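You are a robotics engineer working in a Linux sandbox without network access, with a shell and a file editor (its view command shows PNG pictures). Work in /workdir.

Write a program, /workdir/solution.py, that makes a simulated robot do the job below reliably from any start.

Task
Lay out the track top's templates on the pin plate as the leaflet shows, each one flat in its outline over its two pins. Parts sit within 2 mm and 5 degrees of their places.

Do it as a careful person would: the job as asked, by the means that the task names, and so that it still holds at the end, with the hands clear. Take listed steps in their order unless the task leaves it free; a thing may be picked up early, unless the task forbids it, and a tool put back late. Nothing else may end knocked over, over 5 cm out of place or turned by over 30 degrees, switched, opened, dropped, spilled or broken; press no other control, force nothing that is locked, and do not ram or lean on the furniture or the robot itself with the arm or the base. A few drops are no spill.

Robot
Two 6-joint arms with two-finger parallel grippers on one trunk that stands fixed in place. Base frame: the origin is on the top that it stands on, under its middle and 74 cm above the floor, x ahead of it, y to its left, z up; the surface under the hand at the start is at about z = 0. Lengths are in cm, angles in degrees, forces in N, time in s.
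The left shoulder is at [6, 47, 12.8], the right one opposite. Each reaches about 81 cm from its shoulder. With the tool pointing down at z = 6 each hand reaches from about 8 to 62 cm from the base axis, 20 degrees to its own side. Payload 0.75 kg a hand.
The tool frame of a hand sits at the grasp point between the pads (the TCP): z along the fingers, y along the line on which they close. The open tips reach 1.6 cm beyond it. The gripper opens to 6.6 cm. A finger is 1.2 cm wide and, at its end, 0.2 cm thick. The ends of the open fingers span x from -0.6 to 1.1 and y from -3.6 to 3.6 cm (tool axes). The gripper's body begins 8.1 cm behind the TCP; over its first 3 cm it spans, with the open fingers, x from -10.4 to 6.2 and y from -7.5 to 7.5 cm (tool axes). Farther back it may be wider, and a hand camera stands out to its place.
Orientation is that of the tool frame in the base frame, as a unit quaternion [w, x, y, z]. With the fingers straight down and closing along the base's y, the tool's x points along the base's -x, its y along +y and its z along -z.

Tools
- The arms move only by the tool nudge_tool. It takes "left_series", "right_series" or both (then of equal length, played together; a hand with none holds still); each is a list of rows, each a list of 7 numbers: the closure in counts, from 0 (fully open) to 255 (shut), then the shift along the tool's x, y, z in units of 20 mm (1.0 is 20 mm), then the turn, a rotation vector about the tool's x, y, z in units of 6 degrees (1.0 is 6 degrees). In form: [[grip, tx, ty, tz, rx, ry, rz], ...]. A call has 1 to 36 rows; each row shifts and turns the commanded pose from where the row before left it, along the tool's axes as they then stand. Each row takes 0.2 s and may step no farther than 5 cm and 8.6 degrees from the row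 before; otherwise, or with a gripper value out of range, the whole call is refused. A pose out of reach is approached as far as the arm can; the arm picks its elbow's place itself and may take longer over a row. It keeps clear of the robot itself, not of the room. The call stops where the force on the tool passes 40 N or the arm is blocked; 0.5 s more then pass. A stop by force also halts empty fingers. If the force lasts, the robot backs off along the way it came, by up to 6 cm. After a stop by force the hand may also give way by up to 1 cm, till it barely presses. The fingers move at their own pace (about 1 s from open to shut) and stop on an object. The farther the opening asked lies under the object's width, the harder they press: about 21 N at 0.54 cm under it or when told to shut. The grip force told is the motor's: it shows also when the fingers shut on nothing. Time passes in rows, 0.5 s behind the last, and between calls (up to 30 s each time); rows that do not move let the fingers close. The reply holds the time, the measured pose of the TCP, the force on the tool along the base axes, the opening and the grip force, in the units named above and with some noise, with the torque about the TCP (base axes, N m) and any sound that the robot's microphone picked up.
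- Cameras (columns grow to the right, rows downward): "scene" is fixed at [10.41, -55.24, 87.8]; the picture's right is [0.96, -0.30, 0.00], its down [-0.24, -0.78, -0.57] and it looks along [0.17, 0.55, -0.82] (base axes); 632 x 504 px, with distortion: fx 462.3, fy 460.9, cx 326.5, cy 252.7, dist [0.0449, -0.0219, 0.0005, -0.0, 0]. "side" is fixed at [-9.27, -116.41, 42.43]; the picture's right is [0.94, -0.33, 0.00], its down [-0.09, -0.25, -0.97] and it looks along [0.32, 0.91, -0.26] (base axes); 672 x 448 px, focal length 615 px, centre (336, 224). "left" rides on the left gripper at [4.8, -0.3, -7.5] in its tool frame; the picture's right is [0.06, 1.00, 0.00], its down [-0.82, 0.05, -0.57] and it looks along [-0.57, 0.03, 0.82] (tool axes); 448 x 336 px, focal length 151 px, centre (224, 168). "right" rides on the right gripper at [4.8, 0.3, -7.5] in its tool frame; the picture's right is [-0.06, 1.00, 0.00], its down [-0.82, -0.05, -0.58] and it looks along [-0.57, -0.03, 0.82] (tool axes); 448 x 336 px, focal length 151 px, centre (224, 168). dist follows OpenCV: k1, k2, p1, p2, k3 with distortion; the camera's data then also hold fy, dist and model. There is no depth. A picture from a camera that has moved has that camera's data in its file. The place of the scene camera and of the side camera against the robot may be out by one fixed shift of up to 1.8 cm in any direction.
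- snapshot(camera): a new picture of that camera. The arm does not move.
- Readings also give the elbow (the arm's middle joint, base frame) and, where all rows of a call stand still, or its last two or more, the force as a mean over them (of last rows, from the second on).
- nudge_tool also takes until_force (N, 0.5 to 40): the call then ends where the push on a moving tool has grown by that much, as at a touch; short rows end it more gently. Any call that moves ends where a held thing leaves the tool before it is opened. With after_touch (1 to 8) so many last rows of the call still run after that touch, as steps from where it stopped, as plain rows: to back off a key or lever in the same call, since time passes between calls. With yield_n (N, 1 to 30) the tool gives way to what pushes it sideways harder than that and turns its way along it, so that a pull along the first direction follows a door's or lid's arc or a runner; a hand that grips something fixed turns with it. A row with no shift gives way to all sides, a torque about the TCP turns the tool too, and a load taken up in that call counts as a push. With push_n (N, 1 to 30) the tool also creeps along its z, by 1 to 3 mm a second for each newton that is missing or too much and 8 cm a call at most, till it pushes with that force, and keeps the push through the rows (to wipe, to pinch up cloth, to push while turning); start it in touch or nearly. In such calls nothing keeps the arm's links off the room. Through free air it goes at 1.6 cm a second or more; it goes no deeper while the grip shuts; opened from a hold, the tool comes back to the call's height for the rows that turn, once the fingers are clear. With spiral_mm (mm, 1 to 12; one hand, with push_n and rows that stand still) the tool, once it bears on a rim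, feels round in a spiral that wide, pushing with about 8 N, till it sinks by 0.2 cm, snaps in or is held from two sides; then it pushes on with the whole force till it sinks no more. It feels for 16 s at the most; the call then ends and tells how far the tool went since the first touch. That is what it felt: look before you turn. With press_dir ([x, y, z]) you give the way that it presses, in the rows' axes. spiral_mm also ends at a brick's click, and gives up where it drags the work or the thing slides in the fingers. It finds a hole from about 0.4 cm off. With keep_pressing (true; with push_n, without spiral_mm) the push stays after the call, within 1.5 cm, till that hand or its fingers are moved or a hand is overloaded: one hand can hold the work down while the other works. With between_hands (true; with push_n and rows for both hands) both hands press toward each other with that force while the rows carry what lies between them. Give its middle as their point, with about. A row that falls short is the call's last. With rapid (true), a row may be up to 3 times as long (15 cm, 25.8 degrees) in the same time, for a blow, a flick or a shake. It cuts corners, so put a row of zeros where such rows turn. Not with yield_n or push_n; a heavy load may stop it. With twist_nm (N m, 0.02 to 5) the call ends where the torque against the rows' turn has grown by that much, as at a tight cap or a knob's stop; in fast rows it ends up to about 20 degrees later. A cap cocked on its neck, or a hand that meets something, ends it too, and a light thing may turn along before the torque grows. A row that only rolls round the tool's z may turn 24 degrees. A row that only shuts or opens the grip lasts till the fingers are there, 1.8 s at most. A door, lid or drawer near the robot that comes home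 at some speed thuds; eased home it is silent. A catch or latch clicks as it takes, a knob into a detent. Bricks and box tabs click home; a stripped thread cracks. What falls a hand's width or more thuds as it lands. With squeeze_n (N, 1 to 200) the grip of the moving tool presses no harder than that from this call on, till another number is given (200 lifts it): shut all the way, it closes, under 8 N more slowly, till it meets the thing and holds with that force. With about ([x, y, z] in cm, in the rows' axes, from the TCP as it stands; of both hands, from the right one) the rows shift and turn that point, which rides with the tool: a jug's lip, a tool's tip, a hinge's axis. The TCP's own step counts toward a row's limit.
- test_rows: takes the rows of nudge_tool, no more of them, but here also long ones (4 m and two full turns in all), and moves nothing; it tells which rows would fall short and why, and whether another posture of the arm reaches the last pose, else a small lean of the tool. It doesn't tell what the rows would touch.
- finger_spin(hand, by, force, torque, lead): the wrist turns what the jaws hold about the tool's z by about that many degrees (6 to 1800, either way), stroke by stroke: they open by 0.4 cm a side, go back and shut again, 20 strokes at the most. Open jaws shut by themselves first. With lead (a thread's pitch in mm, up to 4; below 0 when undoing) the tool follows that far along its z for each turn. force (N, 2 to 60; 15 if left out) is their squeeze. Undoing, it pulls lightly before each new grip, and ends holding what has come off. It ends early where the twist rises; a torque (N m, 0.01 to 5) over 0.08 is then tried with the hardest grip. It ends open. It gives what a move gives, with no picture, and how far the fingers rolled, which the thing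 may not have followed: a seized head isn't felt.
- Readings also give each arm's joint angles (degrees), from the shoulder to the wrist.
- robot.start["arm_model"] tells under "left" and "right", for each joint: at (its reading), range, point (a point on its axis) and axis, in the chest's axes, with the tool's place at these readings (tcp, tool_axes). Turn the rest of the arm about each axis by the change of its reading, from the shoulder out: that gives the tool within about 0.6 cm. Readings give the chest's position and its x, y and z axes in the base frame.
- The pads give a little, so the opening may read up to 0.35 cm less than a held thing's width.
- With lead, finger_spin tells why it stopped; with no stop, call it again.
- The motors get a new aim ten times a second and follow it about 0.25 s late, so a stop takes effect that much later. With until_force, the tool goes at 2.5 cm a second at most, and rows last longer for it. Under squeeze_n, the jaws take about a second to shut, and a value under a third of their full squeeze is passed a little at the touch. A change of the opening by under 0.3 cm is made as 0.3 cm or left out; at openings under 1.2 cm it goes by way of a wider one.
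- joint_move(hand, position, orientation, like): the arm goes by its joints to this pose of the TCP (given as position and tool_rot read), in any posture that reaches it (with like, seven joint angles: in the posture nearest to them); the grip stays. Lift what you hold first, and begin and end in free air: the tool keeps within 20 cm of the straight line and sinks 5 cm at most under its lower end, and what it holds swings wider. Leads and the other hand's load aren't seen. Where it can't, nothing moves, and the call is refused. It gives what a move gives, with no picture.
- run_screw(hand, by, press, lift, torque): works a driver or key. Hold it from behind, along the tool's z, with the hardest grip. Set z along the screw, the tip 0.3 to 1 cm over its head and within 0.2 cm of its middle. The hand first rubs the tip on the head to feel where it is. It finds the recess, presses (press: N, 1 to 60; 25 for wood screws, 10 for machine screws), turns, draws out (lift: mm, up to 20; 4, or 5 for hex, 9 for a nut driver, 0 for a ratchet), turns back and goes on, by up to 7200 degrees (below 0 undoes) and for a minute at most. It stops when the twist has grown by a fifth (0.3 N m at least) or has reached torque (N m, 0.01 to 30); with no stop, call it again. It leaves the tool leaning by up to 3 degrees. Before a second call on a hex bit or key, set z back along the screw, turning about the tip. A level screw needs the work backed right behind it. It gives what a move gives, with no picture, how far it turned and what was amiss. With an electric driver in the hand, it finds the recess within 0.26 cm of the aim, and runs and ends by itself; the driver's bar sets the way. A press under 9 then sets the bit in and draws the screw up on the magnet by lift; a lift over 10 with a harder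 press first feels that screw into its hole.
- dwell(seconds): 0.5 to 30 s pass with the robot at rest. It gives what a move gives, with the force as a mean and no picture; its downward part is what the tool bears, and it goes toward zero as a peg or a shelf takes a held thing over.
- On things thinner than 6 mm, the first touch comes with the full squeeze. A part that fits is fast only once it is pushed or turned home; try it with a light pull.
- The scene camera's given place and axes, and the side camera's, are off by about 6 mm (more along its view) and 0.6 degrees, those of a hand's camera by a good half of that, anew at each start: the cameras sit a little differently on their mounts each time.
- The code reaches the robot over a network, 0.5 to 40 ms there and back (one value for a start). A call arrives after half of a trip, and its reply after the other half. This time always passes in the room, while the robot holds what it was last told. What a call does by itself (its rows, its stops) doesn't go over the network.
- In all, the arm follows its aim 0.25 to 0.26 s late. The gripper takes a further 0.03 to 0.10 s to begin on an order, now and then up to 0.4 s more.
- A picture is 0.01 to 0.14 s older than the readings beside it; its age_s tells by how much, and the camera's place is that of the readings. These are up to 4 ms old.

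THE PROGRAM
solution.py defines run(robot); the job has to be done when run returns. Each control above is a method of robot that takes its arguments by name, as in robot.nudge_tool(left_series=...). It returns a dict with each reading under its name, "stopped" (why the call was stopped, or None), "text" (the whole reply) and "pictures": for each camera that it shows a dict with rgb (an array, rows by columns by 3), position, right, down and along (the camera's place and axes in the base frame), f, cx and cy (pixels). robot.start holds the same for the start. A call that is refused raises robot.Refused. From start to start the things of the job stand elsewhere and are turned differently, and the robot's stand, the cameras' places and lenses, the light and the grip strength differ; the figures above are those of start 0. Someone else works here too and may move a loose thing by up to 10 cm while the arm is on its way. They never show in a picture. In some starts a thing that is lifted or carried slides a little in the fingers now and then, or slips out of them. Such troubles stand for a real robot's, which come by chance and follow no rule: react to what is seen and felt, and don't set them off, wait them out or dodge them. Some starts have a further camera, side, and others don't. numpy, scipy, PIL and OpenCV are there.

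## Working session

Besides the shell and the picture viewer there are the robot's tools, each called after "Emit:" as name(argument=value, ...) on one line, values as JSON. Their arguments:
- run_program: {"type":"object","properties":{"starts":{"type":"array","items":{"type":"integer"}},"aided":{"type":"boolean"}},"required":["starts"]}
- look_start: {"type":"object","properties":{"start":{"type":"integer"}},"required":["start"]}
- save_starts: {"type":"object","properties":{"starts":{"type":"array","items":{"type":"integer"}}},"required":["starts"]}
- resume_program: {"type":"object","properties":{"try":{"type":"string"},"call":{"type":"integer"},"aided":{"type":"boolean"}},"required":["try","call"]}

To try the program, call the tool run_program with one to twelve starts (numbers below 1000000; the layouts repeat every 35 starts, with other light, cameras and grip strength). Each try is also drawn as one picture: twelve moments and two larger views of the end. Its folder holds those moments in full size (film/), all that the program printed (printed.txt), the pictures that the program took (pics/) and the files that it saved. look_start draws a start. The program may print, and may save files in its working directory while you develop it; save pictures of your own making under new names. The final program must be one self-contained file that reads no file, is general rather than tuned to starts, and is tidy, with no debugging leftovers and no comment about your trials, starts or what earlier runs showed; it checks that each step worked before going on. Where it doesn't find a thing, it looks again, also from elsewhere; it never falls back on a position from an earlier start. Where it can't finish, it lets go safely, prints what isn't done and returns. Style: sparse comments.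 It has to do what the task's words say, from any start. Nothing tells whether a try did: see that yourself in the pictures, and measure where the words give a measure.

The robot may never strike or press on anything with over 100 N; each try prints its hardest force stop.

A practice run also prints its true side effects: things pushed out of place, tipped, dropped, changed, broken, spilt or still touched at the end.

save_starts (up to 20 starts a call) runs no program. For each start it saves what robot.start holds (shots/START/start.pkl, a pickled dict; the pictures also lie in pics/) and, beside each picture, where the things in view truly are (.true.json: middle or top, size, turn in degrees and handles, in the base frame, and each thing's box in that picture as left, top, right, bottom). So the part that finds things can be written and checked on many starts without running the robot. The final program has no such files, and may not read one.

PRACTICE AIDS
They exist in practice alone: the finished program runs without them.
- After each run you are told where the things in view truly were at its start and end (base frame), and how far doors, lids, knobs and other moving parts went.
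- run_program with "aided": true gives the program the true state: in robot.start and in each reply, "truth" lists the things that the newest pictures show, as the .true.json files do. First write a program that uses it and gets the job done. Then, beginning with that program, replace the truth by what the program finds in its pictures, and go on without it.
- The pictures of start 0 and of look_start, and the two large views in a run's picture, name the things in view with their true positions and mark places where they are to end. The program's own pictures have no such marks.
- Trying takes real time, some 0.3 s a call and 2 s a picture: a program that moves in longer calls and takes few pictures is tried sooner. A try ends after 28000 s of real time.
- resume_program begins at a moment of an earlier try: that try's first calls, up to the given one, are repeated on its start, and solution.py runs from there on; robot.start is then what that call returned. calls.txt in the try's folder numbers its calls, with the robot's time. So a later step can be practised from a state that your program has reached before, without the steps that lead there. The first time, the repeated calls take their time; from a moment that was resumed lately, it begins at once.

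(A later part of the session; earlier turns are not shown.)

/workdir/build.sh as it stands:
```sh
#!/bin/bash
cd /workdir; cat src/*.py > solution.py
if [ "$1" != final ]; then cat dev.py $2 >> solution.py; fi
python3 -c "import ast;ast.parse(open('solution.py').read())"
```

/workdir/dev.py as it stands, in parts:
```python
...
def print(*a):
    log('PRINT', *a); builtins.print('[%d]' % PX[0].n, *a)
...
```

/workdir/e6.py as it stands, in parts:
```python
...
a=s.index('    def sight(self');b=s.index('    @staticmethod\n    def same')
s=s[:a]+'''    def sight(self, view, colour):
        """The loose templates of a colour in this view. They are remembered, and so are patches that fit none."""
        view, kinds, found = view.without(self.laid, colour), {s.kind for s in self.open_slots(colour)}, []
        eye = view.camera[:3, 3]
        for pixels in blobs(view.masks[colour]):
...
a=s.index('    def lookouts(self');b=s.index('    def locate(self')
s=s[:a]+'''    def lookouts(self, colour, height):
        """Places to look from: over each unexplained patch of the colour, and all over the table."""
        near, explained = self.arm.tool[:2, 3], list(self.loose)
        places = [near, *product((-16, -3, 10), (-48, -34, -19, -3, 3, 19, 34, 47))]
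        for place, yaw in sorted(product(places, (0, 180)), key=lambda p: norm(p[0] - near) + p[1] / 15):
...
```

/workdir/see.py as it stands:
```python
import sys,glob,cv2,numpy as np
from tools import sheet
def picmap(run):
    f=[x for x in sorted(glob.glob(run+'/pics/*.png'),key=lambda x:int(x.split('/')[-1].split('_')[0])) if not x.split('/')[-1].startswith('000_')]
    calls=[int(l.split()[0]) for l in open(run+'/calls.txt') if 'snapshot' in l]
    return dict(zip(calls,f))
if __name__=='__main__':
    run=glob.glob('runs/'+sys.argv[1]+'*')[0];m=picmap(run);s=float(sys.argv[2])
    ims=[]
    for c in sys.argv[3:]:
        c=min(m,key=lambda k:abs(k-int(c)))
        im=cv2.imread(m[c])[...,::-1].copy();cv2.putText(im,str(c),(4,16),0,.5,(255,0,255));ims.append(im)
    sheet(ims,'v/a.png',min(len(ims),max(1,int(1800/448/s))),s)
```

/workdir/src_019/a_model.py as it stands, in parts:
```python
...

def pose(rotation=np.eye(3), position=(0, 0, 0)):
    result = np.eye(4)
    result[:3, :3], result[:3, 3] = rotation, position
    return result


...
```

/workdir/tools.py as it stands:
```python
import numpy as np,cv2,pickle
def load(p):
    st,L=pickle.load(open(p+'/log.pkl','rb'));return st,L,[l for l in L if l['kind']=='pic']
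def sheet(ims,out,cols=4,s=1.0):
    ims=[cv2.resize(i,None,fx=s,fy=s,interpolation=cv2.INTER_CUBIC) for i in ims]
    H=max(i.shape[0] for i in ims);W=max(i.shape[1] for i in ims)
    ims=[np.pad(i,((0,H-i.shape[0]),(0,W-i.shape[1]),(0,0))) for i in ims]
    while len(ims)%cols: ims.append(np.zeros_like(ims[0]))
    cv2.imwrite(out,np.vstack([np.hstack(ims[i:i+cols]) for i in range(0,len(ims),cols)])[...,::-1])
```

Emit:
run_program(starts=[2119,2121,2123,2124,2125,2126,2127,2128,2129,2130,2131,2134])

```text
start 2119: the program ran to its end; ended at 436 s after 374 calls; force stops 0; side effects: none; picture: runs/020_start2119/film.png
truly, at the start (base frame, cm): back template middle [27.4, 24.0, 1.9], turned -84.0 degrees; left front template middle [27.2, -20.7, 1.9], turned -95.0 degrees; right front template middle [24.4, 35.7, 1.9], turned -44.0 degrees; sleeve template middle [41.0, 22.7, 1.9], turned -98.0 degrees; sleeve template middle [26.1, -37.4, 1.9], turned 54.0 degrees; left hood template middle [41.0, -19.3, 1.9], turned 170.0 degrees; right hood template middle [39.1, 40.3, 1.7], turned 148.0 degrees; pocket template middle [51.1, 28.3, 1.9], turned 50.0 degrees; pocket template middle [45.0, -37.7, 1.9], turned -42.0 degrees; collar template middle [50.5, -31.5, 1.9], turned 90.0 degrees; hem band template middle [48.7, -11.6, 1.9], turned 30.0 degrees; pin plate middle [31.0, 0.5, 1.9], turned -90.0 degrees; lay plan board middle [36.2, 0.5, 0.5], turned -90.0 degrees; lay plan leaflet middle [64.9, 2.6, 13.3], turned -91.0 degrees
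truly, at the end (base frame, cm): back template middle [34.8, 6.6, 3.1], turned -90.0 degrees; left front template middle [34.8, 12.7, 3.1], turned -90.0 degrees; right front template middle [34.8, 0.5, 3.1], turned -90.0 degrees; sleeve template middle [34.8, -4.8, 3.1], turned -90.0 degrees; sleeve template middle [34.8, -10.1, 3.1], turned 90.0 degrees; left hood template middle [26.4, 12.2, 3.1], turned -90.0 degrees; right hood template middle [26.5, 7.3, 3.1], turned -90.0 degrees; pocket template middle [27.6, 2.5, 3.1], turned -90.0 degrees; pocket template middle [27.6, -1.5, 3.1], turned -90.0 degrees; collar template middle [28.0, -8.7, 3.1], turned 180.0 degrees; hem band template middle [24.0, -1.1, 3.1], turned -180.0 degrees; ribbon reel middle [36.7, -71.0, 1.0], turned -75.0 degrees
All templates lie in their outlines.

start 2121: the program ran to its end; ended at 481 s after 406 calls; force stops 0; side effects: none; picture: runs/020_start2121/film.png
truly, at the start (base frame, cm): back template middle [17.7, 24.6, 1.6], turned 42.0 degrees; left front template middle [29.1, -20.3, 1.9], turned 90.0 degrees; right front template middle [22.4, 37.1, 1.9], turned -100.0 degrees; sleeve template middle [36.4, 21.6, 1.9], turned 103.0 degrees; sleeve template middle [19.3, -30.6, 1.7], turned -11.0 degrees; left hood template middle [39.0, -21.8, 1.9], turned -80.0 degrees; right hood template middle [42.1, 40.8, 1.7], turned 134.0 degrees; pocket template middle [49.0, 35.5, 1.9], turned 177.0 degrees; pocket template middle [36.3, -34.2, 1.9], turned -141.0 degrees; collar template middle [48.4, -34.1, 1.9], turned 63.0 degrees; hem band template middle [45.8, -6.3, 1.9], turned -154.0 degrees; pin plate middle [31.0, 0.5, 1.9], turned -90.0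 degrees; lay plan board middle [36.2, 0.5, 0.5], turned -90.0 degrees; lay plan leaflet middle [64.2, -3.2, 13.3], turned -89.0 degrees
truly, at the end (base frame, cm): back template middle [34.9, 6.5, 3.1], turned -90.0 degrees; left front template middle [34.8, 12.7, 3.1], turned -90.0 degrees; right front template middle [34.8, 0.5, 3.1], turned -90.0 degrees; sleeve template middle [34.8, -4.8, 3.1], turned -90.0 degrees; sleeve template middle [34.8, -10.2, 3.1], turned 90.0 degrees; left hood template middle [26.5, 12.1, 3.1], turned -90.0 degrees; right hood template middle [26.5, 7.2, 3.1], turned -90.0 degrees; pocket template middle [27.6, 2.5, 3.1], turned -89.0 degrees; pocket template middle [27.6, -1.5, 3.1], turned -90.0 degrees; collar template middle [27.9, -8.7, 3.1], turned 180.0 degrees; hem band template middle [24.0, -1.2, 3.1], turned -180.0 degrees; ribbon reel middle [36.7, -71.0, 1.0], turned -75.0 degrees
the left front has moved
All templates lie in their outlines.

start 2123: the program ran to its end; ended at 499 s after 420 calls; force stops 0; side effects: none; picture: runs/020_start2123/film.png
truly, at the start (base frame, cm): back template middle [17.9, 23.5, 1.9], turned -158.0 degrees; left front template middle [14.3, -21.5, 1.8], turned -67.0 degrees; right front template middle [21.1, 40.0, 1.8], turned 144.0 degrees; sleeve template middle [36.0, 22.7, 1.9], turned -98.0 degrees; sleeve template middle [22.3, -33.5, 1.9], turned -156.0 degrees; left hood template middle [32.5, -21.4, 1.9], turned -133.0 degrees; right hood template middle [31.2, 32.6, 1.9], turned 158.0 degrees; pocket template middle [45.5, 40.5, 1.6], turned -79.0 degrees; pocket template middle [35.5, -32.6, 1.9], turned 34.0 degrees; collar template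 middle [44.7, -27.9, 1.9], turned 139.0 degrees; hem band template middle [41.2, 0.5, 1.9], turned 3.0 degrees; lay plan board middle [31.2, 0.5, 0.5], turned -90.0 degrees; pin plate middle [26.0, 0.5, 1.9], turned -90.0 degrees; lay plan leaflet middle [59.8, -4.2, 13.3], turned -90.0 degrees
truly, at the end (base frame, cm): back template middle [29.8, 6.6, 3.1], turned -90.0 degrees; left front template middle [29.8, 12.7, 3.1], turned -90.0 degrees; right front template middle [29.8, 0.5, 3.1], turned -90.0 degrees; sleeve template middle [29.8, -4.8, 3.1], turned -90.0 degrees; sleeve template middle [29.8, -10.1, 3.1], turned 90.0 degrees; left hood template middle [21.5, 12.2, 3.1], turned -91.0 degrees; right hood template middle [21.4, 7.2, 3.1], turned -90.0 degrees; pocket template middle [22.6, 2.5, 3.1], turned -90.0 degrees; pocket template middle [22.6, -1.5, 3.1], turned -90.0 degrees; collar template middle [22.9, -8.7, 3.1], turned -180.0 degrees; hem band template middle [19.0, -1.2, 3.1], turned 0.0 degrees; ribbon reel middle [31.7, -71.0, 1.0], turned -75.0 degrees
All templates lie in their outlines.

start 2124: the program ran to its end; ended at 477 s after 411 calls; force stops 0; side effects: none; picture: runs/020_start2124/film.png
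truly, at the start (base frame, cm): back template middle [11.9, 29.4, 1.5], turned -180.0 degrees; left front template middle [24.4, -21.2, 1.9], turned -109.0 degrees; right front template middle [25.1, 25.5, 1.9], turned -60.0 degrees; sleeve template middle [40.6, 21.3, 1.9], turned -92.0 degrees; sleeve template middle [18.3, -31.0, 1.9], turned 4.0 degrees; left hood template middle [42.8, -10.6, 1.9], turned -122.0 degrees; right hood template middle [36.8, 30.9, 1.9], turned -14.0 degrees; pocket template middle [45.0, 29.4, 1.9], turned 54.0 degrees; pocket template middle [42.4, -28.9, 1.9], turned -93.0 degrees; collar template middle [48.9, -28.3, 1.0], turned 4.0 degrees; hem band template middle [42.6, 7.6, 1.9], turned -145.0 degrees; lay plan board middle [31.2, 0.5, 0.5], turned -90.0 degrees; pin plate middle [26.0, 0.5, 1.9], turned -90.0 degrees; lay plan leaflet middle [59.3, 1.3, 13.3], turned -90.0 degrees
truly, at the end (base frame, cm): back template middle [29.9, 6.5, 3.1], turned -90.0 degrees; left front template middle [29.8, 12.7, 3.1], turned -90.0 degrees; right front template middle [29.8, 0.5, 3.1], turned -90.0 degrees; sleeve template middle [29.8, -4.9, 3.1], turned -90.0 degrees; sleeve template middle [29.8, -10.1, 3.1], turned 90.0 degrees; left hood template middle [21.4, 12.1, 3.1], turned -90.0 degrees; right hood template middle [21.5, 7.2, 3.1], turned -90.0 degrees; pocket template middle [22.6, 2.5, 3.1], turned -90.0 degrees; pocket template middle [22.6, -1.5, 3.1], turned -90.0 degrees; collar template middle [22.9, -8.8, 3.1], turned -180.0 degrees; hem band template middle [19.0, -1.2, 3.1], turned 180.0 degrees; ribbon reel middle [31.7, -71.0, 1.0], turned -75.0 degrees
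All templates lie in their outlines.

start 2125: the program ran to its end; ended at 480 s after 416 calls; force stops 0; side effects: none; picture: runs/020_start2125/film.png
truly, at the start (base frame, cm): back template middle [23.0, 25.8, 1.9], turned -150.0 degrees; left front template middle [21.8, -20.3, 1.9], turned 69.0 degrees; right front template middle [31.5, 40.8, 1.6], turned -103.0 degrees; sleeve template middle [47.6, 19.9, 1.9], turned -101.0 degrees; sleeve template middle [27.0, -39.0, 1.8], turned 57.0 degrees; left hood template middle [36.8, -19.1, 1.9], turned 179.0 degrees; right hood template middle [42.5, 30.6, 1.9], turned 126.0 degrees; pocket template middle [45.3, 40.6, 1.6], turned -33.0 degrees; pocket template middle [42.2, -39.7, 1.5], turned 86.0 degrees; collar template middle [36.1, -38.7, 1.9], turned 168.0 degrees; hem band template middle [47.9, 6.1, 1.9], turned -157.0 degrees; pin plate middle [31.0, 0.5, 1.9], turned -90.0 degrees; lay plan board middle [36.2, 0.5, 0.5], turned -90.0 degrees; lay plan leaflet middle [64.2, 0.9, 13.3], turned -89.0 degrees
truly, at the end (base frame, cm): back template middle [34.8, 6.6, 3.1], turned -90.0 degrees; left front template middle [34.8, 12.7, 3.1], turned -90.0 degrees; right front template middle [34.8, 0.5, 3.1], turned -90.0 degrees; sleeve template middle [34.8, -4.8, 3.1], turned -90.0 degrees; sleeve template middle [34.8, -10.1, 3.1], turned 90.0 degrees; left hood template middle [26.4, 12.2, 3.1], turned -90.0 degrees; right hood template middle [26.5, 7.3, 3.1], turned -90.0 degrees; pocket template middle [27.6, 2.5, 3.1], turned -90.0 degrees; pocket template middle [27.6, -1.5, 3.1], turned -89.0 degrees; collar template middle [27.9, -8.7, 3.1], turned -180.0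 degrees; hem band template middle [24.0, -1.2, 3.1], turned -180.0 degrees; ribbon reel middle [36.7, -71.0, 1.0], turned -75.0 degrees
All templates lie in their outlines.

start 2126: the program ran to its end; ended at 466 s after 342 calls; force stops 0; side effects: none; picture: runs/020_start2126/film.png
truly, at the start (base frame, cm): back template middle [13.8, 23.9, 1.7], turned -54.0 degrees; left front template middle [19.8, -20.9, 1.9], turned 120.0 degrees; right front template middle [15.3, 35.7, 1.9], turned 105.0 degrees; sleeve template middle [38.2, 21.9, 1.9], turned 95.0 degrees; sleeve template middle [20.1, -34.2, 1.9], turned -146.0 degrees; left hood template middle [34.0, -21.8, 1.9], turned -80.0 degrees; right hood template middle [39.4, 35.1, 1.9], turned 131.0 degrees; pocket template middle [48.4, 39.0, 1.6], turned 94.0 degrees; pocket template middle [30.0, -30.1, 1.9], turned -172.0 degrees; collar template middle [46.5, -31.7, 1.9], turned -144.0 degrees; hem band template middle [40.0, 10.6, 1.9], turned 17.0 degrees; lay plan board middle [31.2, 0.5, 0.5], turned -90.0 degrees; pin plate middle [26.0, 0.5, 1.9], turned -90.0 degrees; lay plan leaflet middle [59.0, -1.7, 13.3], turned -91.0 degrees
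truly, at the end (base frame, cm): back template middle [29.8, 6.6, 3.1], turned -90.0 degrees; left front template middle [29.8, 12.7, 3.1], turned -90.0 degrees; right front template middle [15.3, 35.7, 1.9], turned 105.0 degrees; sleeve template middle [38.2, 21.9, 1.9], turned 95.0 degrees; sleeve template middle [20.1, -34.2, 1.9], turned -146.0 degrees; left hood template middle [34.0, -21.8, 1.9], turned -80.0 degrees; right hood template middle [39.4, 35.1, 1.9], turned 130.0 degrees; pocket template middle [48.4, 39.0, 1.6], turned 93.0 degrees; pocket template middle [30.0, -30.1, 1.9], turned -172.0 degrees; collar template middle [46.5, -31.7, 1.9], turned -144.0 degrees; hem band template middle [40.0, 10.6, 1.9], turned 17.0 degrees; ribbon reel middle [31.7, -71.0, 1.0], turned -75.0 degrees
the fingers missed the right front
the fingers missed the right front
the fingers missed the right front
the fingers missed the right front
the fingers missed the right front
the fingers missed the right front
the fingers missed the right front
the fingers missed the right front
the fingers missed the right front
the fingers missed the right front
the fingers missed the right front
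the fingers missed the right front
the fingers missed the right front
the fingers missed the right front
the right front is out of reach
the right front is out of reach
the right front is out of reach
the right front is out of reach
the right front is out of reach
the right front is out of reach
the right front is out of reach
the right front is out of reach
the fingers missed the right front
the right front is out of reach
Not laid: right front, inner sleeve, outer sleeve, right hood, left hood, first pocket, second pocket, hem band, collar

start 2127: the program ran to its end; ended at 484 s after 398 calls; force stops 0; side effects: none; picture: runs/020_start2127/film.png
truly, at the start (base frame, cm): back template middle [19.0, 30.6, 1.7], turned -19.0 degrees; left front template middle [27.2, -20.7, 1.9], turned -95.0 degrees; right front template middle [30.9, 36.8, 1.9], turned -31.0 degrees; sleeve template middle [47.0, 18.4, 1.9], turned -171.0 degrees; sleeve template middle [24.6, -37.9, 1.9], turned 43.0 degrees; left hood template middle [47.6, -12.0, 1.9], turned 57.0 degrees; right hood template middle [53.4, 41.2, 1.5], turned 163.0 degrees; pocket template middle [40.1, 32.4, 1.9], turned -75.0 degrees; pocket template middle [37.2, -37.0, 1.9], turned 123.0 degrees; collar template middle [50.8, -32.4, 1.9], turned -19.0 degrees; hem band template middle [45.1, 2.7, 1.9], turned -163.0 degrees; pin plate middle [31.0, 0.5, 1.9], turned -90.0 degrees; lay plan board middle [36.2, 0.5, 0.5], turned -90.0 degrees; lay plan leaflet middle [63.7, 0.5, 13.3], turned -90.0 degrees
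truly, at the end (base frame, cm): back template middle [34.8, 6.6, 3.1], turned -90.0 degrees; left front template middle [34.8, 12.6, 3.1], turned -90.0 degrees; right front template middle [34.8, 0.5, 3.1], turned -90.0 degrees; sleeve template middle [34.8, -4.8, 3.1], turned -90.0 degrees; sleeve template middle [34.8, -10.1, 3.1], turned 90.0 degrees; left hood template middle [26.5, 12.2, 3.1], turned -90.0 degrees; right hood template middle [26.5, 7.3, 3.1], turned -90.0 degrees; pocket template middle [27.6, 2.5, 3.1], turned -91.0 degrees; pocket template middle [27.5, -1.5, 3.1], turned -89.0 degrees; collar template middle [28.0, -8.7, 3.1], turned -180.0 degrees; hem band template middle [24.0, -1.3, 3.1], turned 180.0 degrees; ribbon reel middle [36.7, -71.0, 1.0], turned -75.0 degrees
All templates lie in their outlines.

start 2128: the program ran to its end; ended at 521 s after 428 calls; force stops 0; side effects: none; picture: runs/020_start2128/film.png
truly, at the start (base frame, cm): back template middle [16.6, 22.8, 1.5], turned 66.0 degrees; left front template middle [10.5, -21.7, 1.0], turned -177.0 degrees; right front template middle [19.4, 35.8, 1.8], turned -56.0 degrees; sleeve template middle [31.4, 22.3, 1.9], turned 120.0 degrees; sleeve template middle [26.4, -37.4, 1.9], turned -106.0 degrees; left hood template middle [37.1, -21.0, 1.9], turned 11.0 degrees; right hood template middle [44.1, 28.9, 1.9], turned -41.0 degrees; pocket template middle [43.7, 40.5, 1.6], turned -7.0 degrees; pocket template middle [48.6, -24.4, 1.9], turned 117.0 degrees; collar template middle [37.3, -37.9, 1.9], turned -59.0 degrees; hem band template middle [47.7, -11.4, 1.9], turned 137.0 degrees; pin plate middle [31.0, 0.5, 1.9], turned -90.0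 degrees; lay plan board middle [36.2, 0.5, 0.5], turned -90.0 degrees; lay plan leaflet middle [64.7, -11.5, 13.3], turned -91.0 degrees
truly, at the end (base frame, cm): back template middle [34.8, 6.6, 3.1], turned -90.0 degrees; left front template middle [34.8, 12.7, 3.1], turned -90.0 degrees; right front template middle [34.8, 0.5, 3.1], turned -90.0 degrees; sleeve template middle [34.8, -4.8, 3.1], turned -90.0 degrees; sleeve template middle [34.8, -10.1, 3.1], turned 90.0 degrees; left hood template middle [26.5, 12.2, 3.1], turned -90.0 degrees; right hood template middle [26.5, 7.3, 3.1], turned -90.0 degrees; pocket template middle [27.6, 2.5, 3.1], turned -90.0 degrees; pocket template middle [27.6, -1.5, 3.1], turned -90.0 degrees; collar template middle [27.9, -8.7, 3.1], turned -180.0 degrees; hem band template middle [24.0, -1.2, 3.1], turned -180.0 degrees; ribbon reel middle [36.7, -71.0, 1.0], turned -75.0 degrees
All templates lie in their outlines.

start 2129: the program ran to its end; ended at 495 s after 393 calls; force stops 0; side effects: none; picture: runs/020_start2129/film.png
truly, at the start (base frame, cm): back template middle [21.1, 23.0, 1.9], turned 162.0 degrees; left front template middle [27.2, -20.7, 1.9], turned -95.0 degrees; right front template middle [25.7, 33.8, 1.9], turned -86.0 degrees; sleeve template middle [46.8, 12.2, 1.9], turned 94.0 degrees; sleeve template middle [30.6, -32.9, 1.9], turned -12.0 degrees; left hood template middle [41.5, -20.4, 1.9], turned -122.0 degrees; right hood template middle [39.1, 36.4, 1.9], turned -172.0 degrees; pocket template middle [53.5, 37.6, 1.5], turned 174.0 degrees; pocket template middle [49.1, -32.2, 1.9], turned -97.0 degrees; collar template middle [41.8, -38.2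, 1.9], turned 14.0 degrees; hem band template middle [48.0, 1.0, 1.9], turned 134.0 degrees; pin plate middle [31.0, 0.5, 1.9], turned -90.0 degrees; lay plan board middle [36.2, 0.5, 0.5], turned -90.0 degrees; lay plan leaflet middle [63.7, 0.5, 13.3], turned -90.0 degrees
truly, at the end (base frame, cm): back template middle [34.9, 6.5, 3.1], turned -90.0 degrees; left front template middle [34.8, 12.7, 3.1], turned -90.0 degrees; right front template middle [34.8, 0.5, 3.1], turned -90.0 degrees; sleeve template middle [34.8, -4.8, 3.1], turned -90.0 degrees; sleeve template middle [34.8, -10.1, 3.1], turned 90.0 degrees; left hood template middle [26.5, 12.1, 3.1], turned -90.0 degrees; right hood template middle [26.5, 7.3, 3.1], turned -90.0 degrees; pocket template middle [27.6, 2.5, 3.1], turned -90.0 degrees; pocket template middle [27.6, -1.5, 3.1], turned -90.0 degrees; collar template middle [28.0, -8.7, 3.1], turned 180.0 degrees; hem band template middle [24.0, -1.2, 3.1], turned -180.0 degrees; ribbon reel middle [36.7, -71.0, 1.0], turned -75.0 degrees
All templates lie in their outlines.

start 2130: the program ran to its end; ended at 496 s after 403 calls; force stops 0; side effects: none; picture: runs/020_start2130/film.png
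truly, at the start (base frame, cm): back template middle [28.9, 22.8, 1.9], turned 65.0 degrees; left front template middle [27.2, -20.7, 1.9], turned -95.0 degrees; right front template middle [30.8, 40.3, 1.8], turned 164.0 degrees; sleeve template middle [46.4, 23.0, 1.9], turned -43.0 degrees; sleeve template middle [20.3, -29.5, 1.9], turned -94.0 degrees; left hood template middle [47.8, -19.1, 1.9], turned -31.0 degrees; right hood template middle [38.6, 39.3, 1.9], turned 90.0 degrees; pocket template middle [52.7, 33.4, 1.8], turned 66.0 degrees; pocket template middle [32.2, -37.8, 1.9], turned 18.0 degrees; collar template middle [46.6, -30.8, 1.9], turned 17.0 degrees; hem band template middle [48.6, -4.0, 1.9], turned 28.0 degrees; pin plate middle [31.0, 0.5, 1.9], turned -90.0 degrees; lay plan board middle [36.2, 0.5, 0.5], turned -90.0 degrees; lay plan leaflet middle [63.7, 0.5, 13.3], turned -90.0 degrees
truly, at the end (base frame, cm): back template middle [34.8, 6.6, 3.1], turned -90.0 degrees; left front template middle [34.8, 12.6, 3.1], turned -90.0 degrees; right front template middle [34.8, 0.5, 3.1], turned -90.0 degrees; sleeve template middle [34.8, -4.8, 3.1], turned -90.0 degrees; sleeve template middle [34.8, -10.1, 3.1], turned 90.0 degrees; left hood template middle [26.5, 12.1, 3.1], turned -90.0 degrees; right hood template middle [26.4, 7.3, 3.1], turned -90.0 degrees; pocket template middle [27.6, 2.5, 3.1], turned -90.0 degrees; pocket template middle [27.6, -1.5, 3.1], turned -91.0 degrees; collar template middle [28.0, -8.7, 3.1], turned -180.0 degrees; hem band template middle [24.1, -1.2, 3.1], turned -180.0 degrees; ribbon reel middle [36.7, -71.0, 1.0], turned -75.0 degrees
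All templates lie in their outlines.

start 2131: the program ran to its end; ended at 480 s after 389 calls; force stops 0; side effects: none; picture: runs/020_start2131/film.png
truly, at the start (base frame, cm): back template middle [17.2, 23.1, 1.9], turned 148.0 degrees; left front template middle [22.2, -20.7, 1.9], turned -95.0 degrees; right front template middle [23.0, 36.9, 1.9], turned 74.0 degrees; sleeve template middle [35.5, 20.4, 1.9], turned 88.0 degrees; sleeve template middle [18.8, -32.9, 1.9], turned -17.0 degrees; left hood template middle [42.7, -12.6, 1.9], turned 152.0 degrees; right hood template middle [33.6, 39.5, 1.9], turned -17.0 degrees; pocket template middle [35.0, 32.1, 1.9], turned 107.0 degrees; pocket template middle [39.1, -35.5, 1.9], turned -128.0 degrees; collar template middle [32.4, -25.0, 1.9], turned -9.0 degrees; hem band template middle [42.1, 9.1, 1.9], turned -31.0 degrees; pin plate middle [26.0, 0.5, 1.9], turned -90.0 degrees; lay plan board middle [31.2, 0.5, 0.5], turned -90.0 degrees; lay plan leaflet middle [59.4, 2.9, 13.3], turned -91.0 degrees
truly, at the end (base frame, cm): back template middle [29.8, 6.6, 3.1], turned -90.0 degrees; left front template middle [29.8, 12.6, 3.1], turned -90.0 degrees; right front template middle [29.8, 0.5, 3.1], turned -90.0 degrees; sleeve template middle [29.8, -4.8, 3.1], turned -90.0 degrees; sleeve template middle [29.8, -10.1, 3.1], turned 90.0 degrees; left hood template middle [21.5, 12.2, 3.1], turned -90.0 degrees; right hood template middle [21.5, 7.2, 3.1], turned -90.0 degrees; pocket template middle [22.6, 2.5, 3.1], turned -90.0 degrees; pocket template middle [22.6, -1.5, 3.1], turned -90.0 degrees; collar template middle [22.9, -8.7, 3.1], turned -180.0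 degrees; hem band template middle [19.0, -1.3, 3.1], turned 0.0 degrees; ribbon reel middle [31.7, -71.0, 1.0], turned -75.0 degrees
All templates lie in their outlines.

start 2134: the program ran to its end; ended at 513 s after 402 calls; force stops 0; side effects: none; picture: runs/020_start2134/film.png
truly, at the start (base frame, cm): back template middle [23.0, 24.2, 1.9], turned -162.0 degrees; left front template middle [22.5, -20.1, 1.9], turned -97.0 degrees; right front template middle [30.7, 36.9, 1.9], turned -155.0 degrees; sleeve template middle [44.7, 22.8, 1.9], turned -172.0 degrees; sleeve template middle [20.2, -37.3, 1.9], turned -156.0 degrees; left hood template middle [48.2, -13.0, 1.9], turned -69.0 degrees; right hood template middle [48.0, 31.6, 1.9], turned 80.0 degrees; pocket template middle [47.9, 39.3, 1.9], turned -65.0 degrees; pocket template middle [42.0, -37.8, 1.9], turned 1.0 degrees; collar template middle [49.2, -29.1, 1.9], turned -21.0 degrees; hem band template middle [50.4, -0.7, 1.9], turned 14.0 degrees; pin plate middle [31.0, 0.5, 1.9], turned -90.0 degrees; lay plan board middle [36.2, 0.5, 0.5], turned -90.0 degrees; lay plan leaflet middle [64.7, 3.0, 13.3], turned -91.0 degrees
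truly, at the end (base frame, cm): back template middle [34.8, 6.6, 3.1], turned -90.0 degrees; left front template middle [34.9, 12.7, 3.1], turned -90.0 degrees; right front template middle [34.8, 0.5, 3.1], turned -90.0 degrees; sleeve template middle [34.8, -4.9, 3.1], turned -90.0 degrees; sleeve template middle [34.8, -10.1, 3.1], turned 90.0 degrees; left hood template middle [26.5, 12.2, 3.1], turned -89.0 degrees; right hood template middle [26.5, 7.3, 3.1], turned -90.0 degrees; pocket template middle [27.6, 2.5, 3.1], turned -89.0 degrees; pocket template middle [27.6, -1.5, 3.1], turned -90.0 degrees; collar template middle [28.0, -8.7, 3.1], turned 180.0 degrees; hem band template middle [24.0, -1.2, 3.1], turned 0.0 degrees; ribbon reel middle [36.7, -71.0, 1.0], turned -75.0 degrees
All templates lie in their outlines.
```

```bash
cd /workdir && ./build.sh dev; sed -n '96,135p' runs/020_start2126/calls.txt | awk '{printf "%s:%s:%s ", $1,$2,substr($4,1,4)}'; python3 see.py 020_start2126 1.3 108 110 118 120 128 130
```

```text
96:138.2:nudg 97:139.1:nudg 98:140.2:nudg 99:145.6:nudg 100:153.4:nudg 101:154.1:nudg 102:154.1:snap 103:155.5:nudg 104:155.5:snap 105:156.5:nudg 106:157.4:nudg 107:158.4:nudg 108:159.5:nudg 109:160.5:nudg 110:161.9:nudg 111:161.9:snap 112:165.8:nudg 113:165.8:snap 114:166.8:nudg 115:166.8:snap 116:167.8:nudg 117:167.9:snap 118:168.9:nudg 119:169.8:nudg 120:170.8:nudg 121:171.7:nudg 122:172.7:nudg 123:172.7:snap 124:176.0:nudg 125:176.1:snap 126:177.4:nudg 127:177.5:snap 128:178.6:nudg 129:179.8:nudg 130:180.9:nudg 131:181.9:nudg 132:182.8:nudg 133:184.0:nudg 134:184.9:nudg 135:186.0:nudg 
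```

View /workdir/v/a.png

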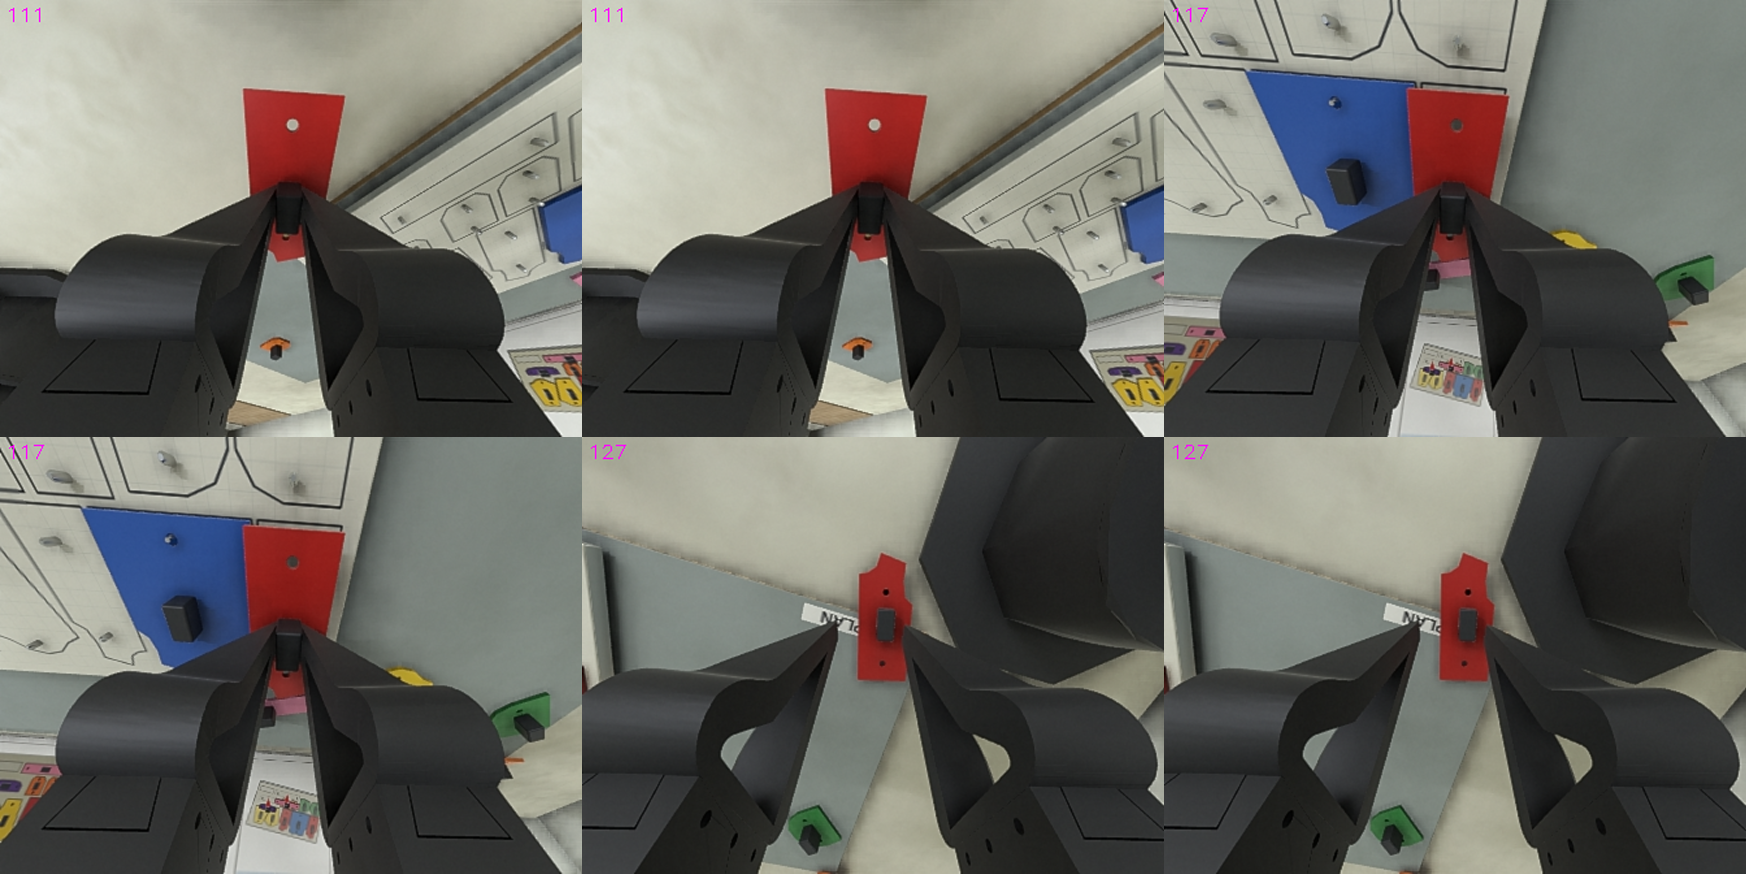

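Emit:
run_program(starts=[2126], aided=true)

```text
start 2126: the program ran to its end; ended at 510 s after 422 calls; force stops 0; side effects: none; picture: runs/021_start2126/film.png
truly, at the start (base frame, cm): back template middle [13.8, 23.9, 1.7], turned -54.0 degrees; left front template middle [19.8, -20.9, 1.9], turned 120.0 degrees; right front template middle [15.3, 35.7, 1.9], turned 105.0 degrees; sleeve template middle [38.2, 21.9, 1.9], turned 95.0 degrees; sleeve template middle [20.1, -34.2, 1.9], turned -146.0 degrees; left hood template middle [34.0, -21.8, 1.9], turned -80.0 degrees; right hood template middle [39.4, 35.1, 1.9], turned 131.0 degrees; pocket template middle [48.4, 39.0, 1.6], turned 94.0 degrees; pocket template middle [30.0, -30.1, 1.9], turned -172.0 degrees; collar template middle [46.5, -31.7, 1.9], turned -144.0 degrees; hem band template middle [40.0, 10.6, 1.9], turned 17.0 degrees; lay plan board middle [31.2, 0.5, 0.5], turned -90.0 degrees; pin plate middle [26.0, 0.5, 1.9], turned -90.0 degrees; lay plan leaflet middle [59.0, -1.7, 13.3], turned -91.0 degrees
truly, at the end (base frame, cm): back template middle [29.8, 6.6, 3.1], turned -90.0 degrees; left front template middle [29.8, 12.7, 3.1], turned -90.0 degrees; right front template middle [29.8, 0.5, 3.1], turned -90.0 degrees; sleeve template middle [29.8, -4.8, 3.1], turned -90.0 degrees; sleeve template middle [29.8, -10.1, 3.1], turned 90.0 degrees; left hood template middle [21.4, 12.2, 3.1], turned -90.0 degrees; right hood template middle [21.5, 7.3, 3.1], turned -90.0 degrees; pocket template middle [22.6, 2.5, 3.1], turned -90.0 degrees; pocket template middle [22.6, -1.5, 3.1], turned -89.0 degrees; collar template middle [22.9, -8.7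, 3.1], turned 180.0 degrees; hem band template middle [19.0, -1.2, 3.1], turned 0.0 degrees; ribbon reel middle [31.7, -71.0, 1.0], turned -75.0 degrees
[203] the sleeve has moved
[422] All templates lie in their outlines.
```

```bash
cd /workdir && grep -A3 "plan right front" runs/021_start2126/log.txt | cut -c1-150 | head -12; sed -n '123,160p' runs/020_start2126/calls.txt | awk '{printf "%s:%s:%s ", $1,$2,substr($4,1,4)}'; echo; python3 - <<'E'
from lib import *
import json
from see import picmap
m=picmap('runs/020_start2126');ims=[]
for c in [c for c in m if c>=125][:12]:
    j=json.load(open(m[c][:-3]+'json'));print(c,m[c][-12:],j['position'],np.round(j['along'],2),np.round(j['right'],2))
    im=cv2.imread(m[c])[...,::-1].copy();cv2.putText(im,str(c),(4,16),0,.5,(255,0,255));ims.append(im)
sheet(ims,'v/a.png',4,1)
R=pickle.load(open('runs/021_start2126/rec.pkl','rb'))
for i in range(120,140):
    r=R[i][2]
    print(i,R[i][0],r['left_position'],r['left_joint angles'],r['left_gripper_width'],r['left_force'],(r['text'] or '')[:80])
E
ls runs/020_start2126/film
```

```text
[120 170s] plan right front [-10.65  35.21   0.86] yaw -166.4 tilt 2.3 90 -> 4.46 left gyaw 90 lean 20 REST [-3.  23.   0.9] yaw 90.0 tilt 0.0
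[130 181s] picked width 2.07 [-0.03  0.01  0.08]
[138 192s] plan right front [-3.  23.   0.9] yaw 90.0 tilt 0.0 inf -> 0.00 left gyaw 0 lean 0 right front
[149 208s] picked width 1.09 [-0.07 -0.04  0.1 ]
[150 208s]   meas slid 0.08 0.2 fit 75 0.99 0.92
[151 212s]   lineup
123:172.7:snap 124:176.0:nudg 125:176.1:snap 126:177.4:nudg 127:177.5:snap 128:178.6:nudg 129:179.8:nudg 130:180.9:nudg 131:181.9:nudg 132:182.8:nudg 133:184.0:nudg 134:184.9:nudg 135:186.0:nudg 136:190.1:nudg 137:190.1:snap 138:191.5:nudg 139:191.6:snap 140:192.8:nudg 141:193.9:nudg 142:194.8:nudg 143:195.8:nudg 144:196.7:nudg 145:197.9:nudg 146:199.0:nudg 147:200.2:nudg 148:205.7:nudg 149:205.8:snap 150:207.0:nudg 151:207.0:snap 152:208.2:nudg 153:209.4:nudg 154:210.5:nudg 155:211.7:nudg 156:212.8:nudg 157:213.9:nudg 158:215.1:nudg 159:216.2:nudg 160:224.0:nudg 
125 149_left.png [14.19, 33.91, 17.04] [ 0.25  0.13 -0.96] [-0.34  0.94  0.04]
127 151_left.png [14.24, 33.9, 16.61] [ 0.25  0.12 -0.96] [-0.34  0.94  0.03]
137 163_left.png [14.68, 36.29, 19.13] [ 0.14 -0.22 -0.96] [0.94 0.34 0.06]
139 165_left.png [14.62, 36.18, 16.38] [ 0.14 -0.2  -0.97] [0.93 0.35 0.06]
149 176_left.png [22.62, 37.0, 16.19] [-0.77 -0.24 -0.59] [ 0.34 -0.94 -0.05]
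151 178_left.png [22.71, 37.12, 13.51] [-0.77 -0.26 -0.58] [ 0.34 -0.94 -0.04]
161 190_left.png [14.25, 33.88, 19.61] [ 0.24  0.13 -0.96] [-0.34  0.94  0.04]
163 192_left.png [14.05, 33.87, 16.88] [ 0.26  0.12 -0.96] [-0.34  0.94  0.03]
173 203_left.png [14.51, 36.22, 19.5] [ 0.15 -0.22 -0.96] [0.94 0.33 0.07]
175 205_left.png [14.57, 36.06, 16.79] [ 0.15 -0.19 -0.97] [0.93 0.36 0.07]
185 216_left.png [22.56, 36.64, 16.6] [-0.77 -0.24 -0.6 ] [ 0.34 -0.94 -0.06]
187 218_left.png [22.75, 37.01, 13.68] [-0.77 -0.26 -0.58] [ 0.34 -0.94 -0.03]
00_0s.png
01_23s.png
02_51s.png
03_70s.png
04_93s.png
05_123s.png
06_162s.png
07_200s.png
08_254s.png
09_303s.png
10_382s.png
11_466s.pngTraceback (most recent call last):
  File "<stdin>", line 12, in <module>
KeyError: 'left_position'
```

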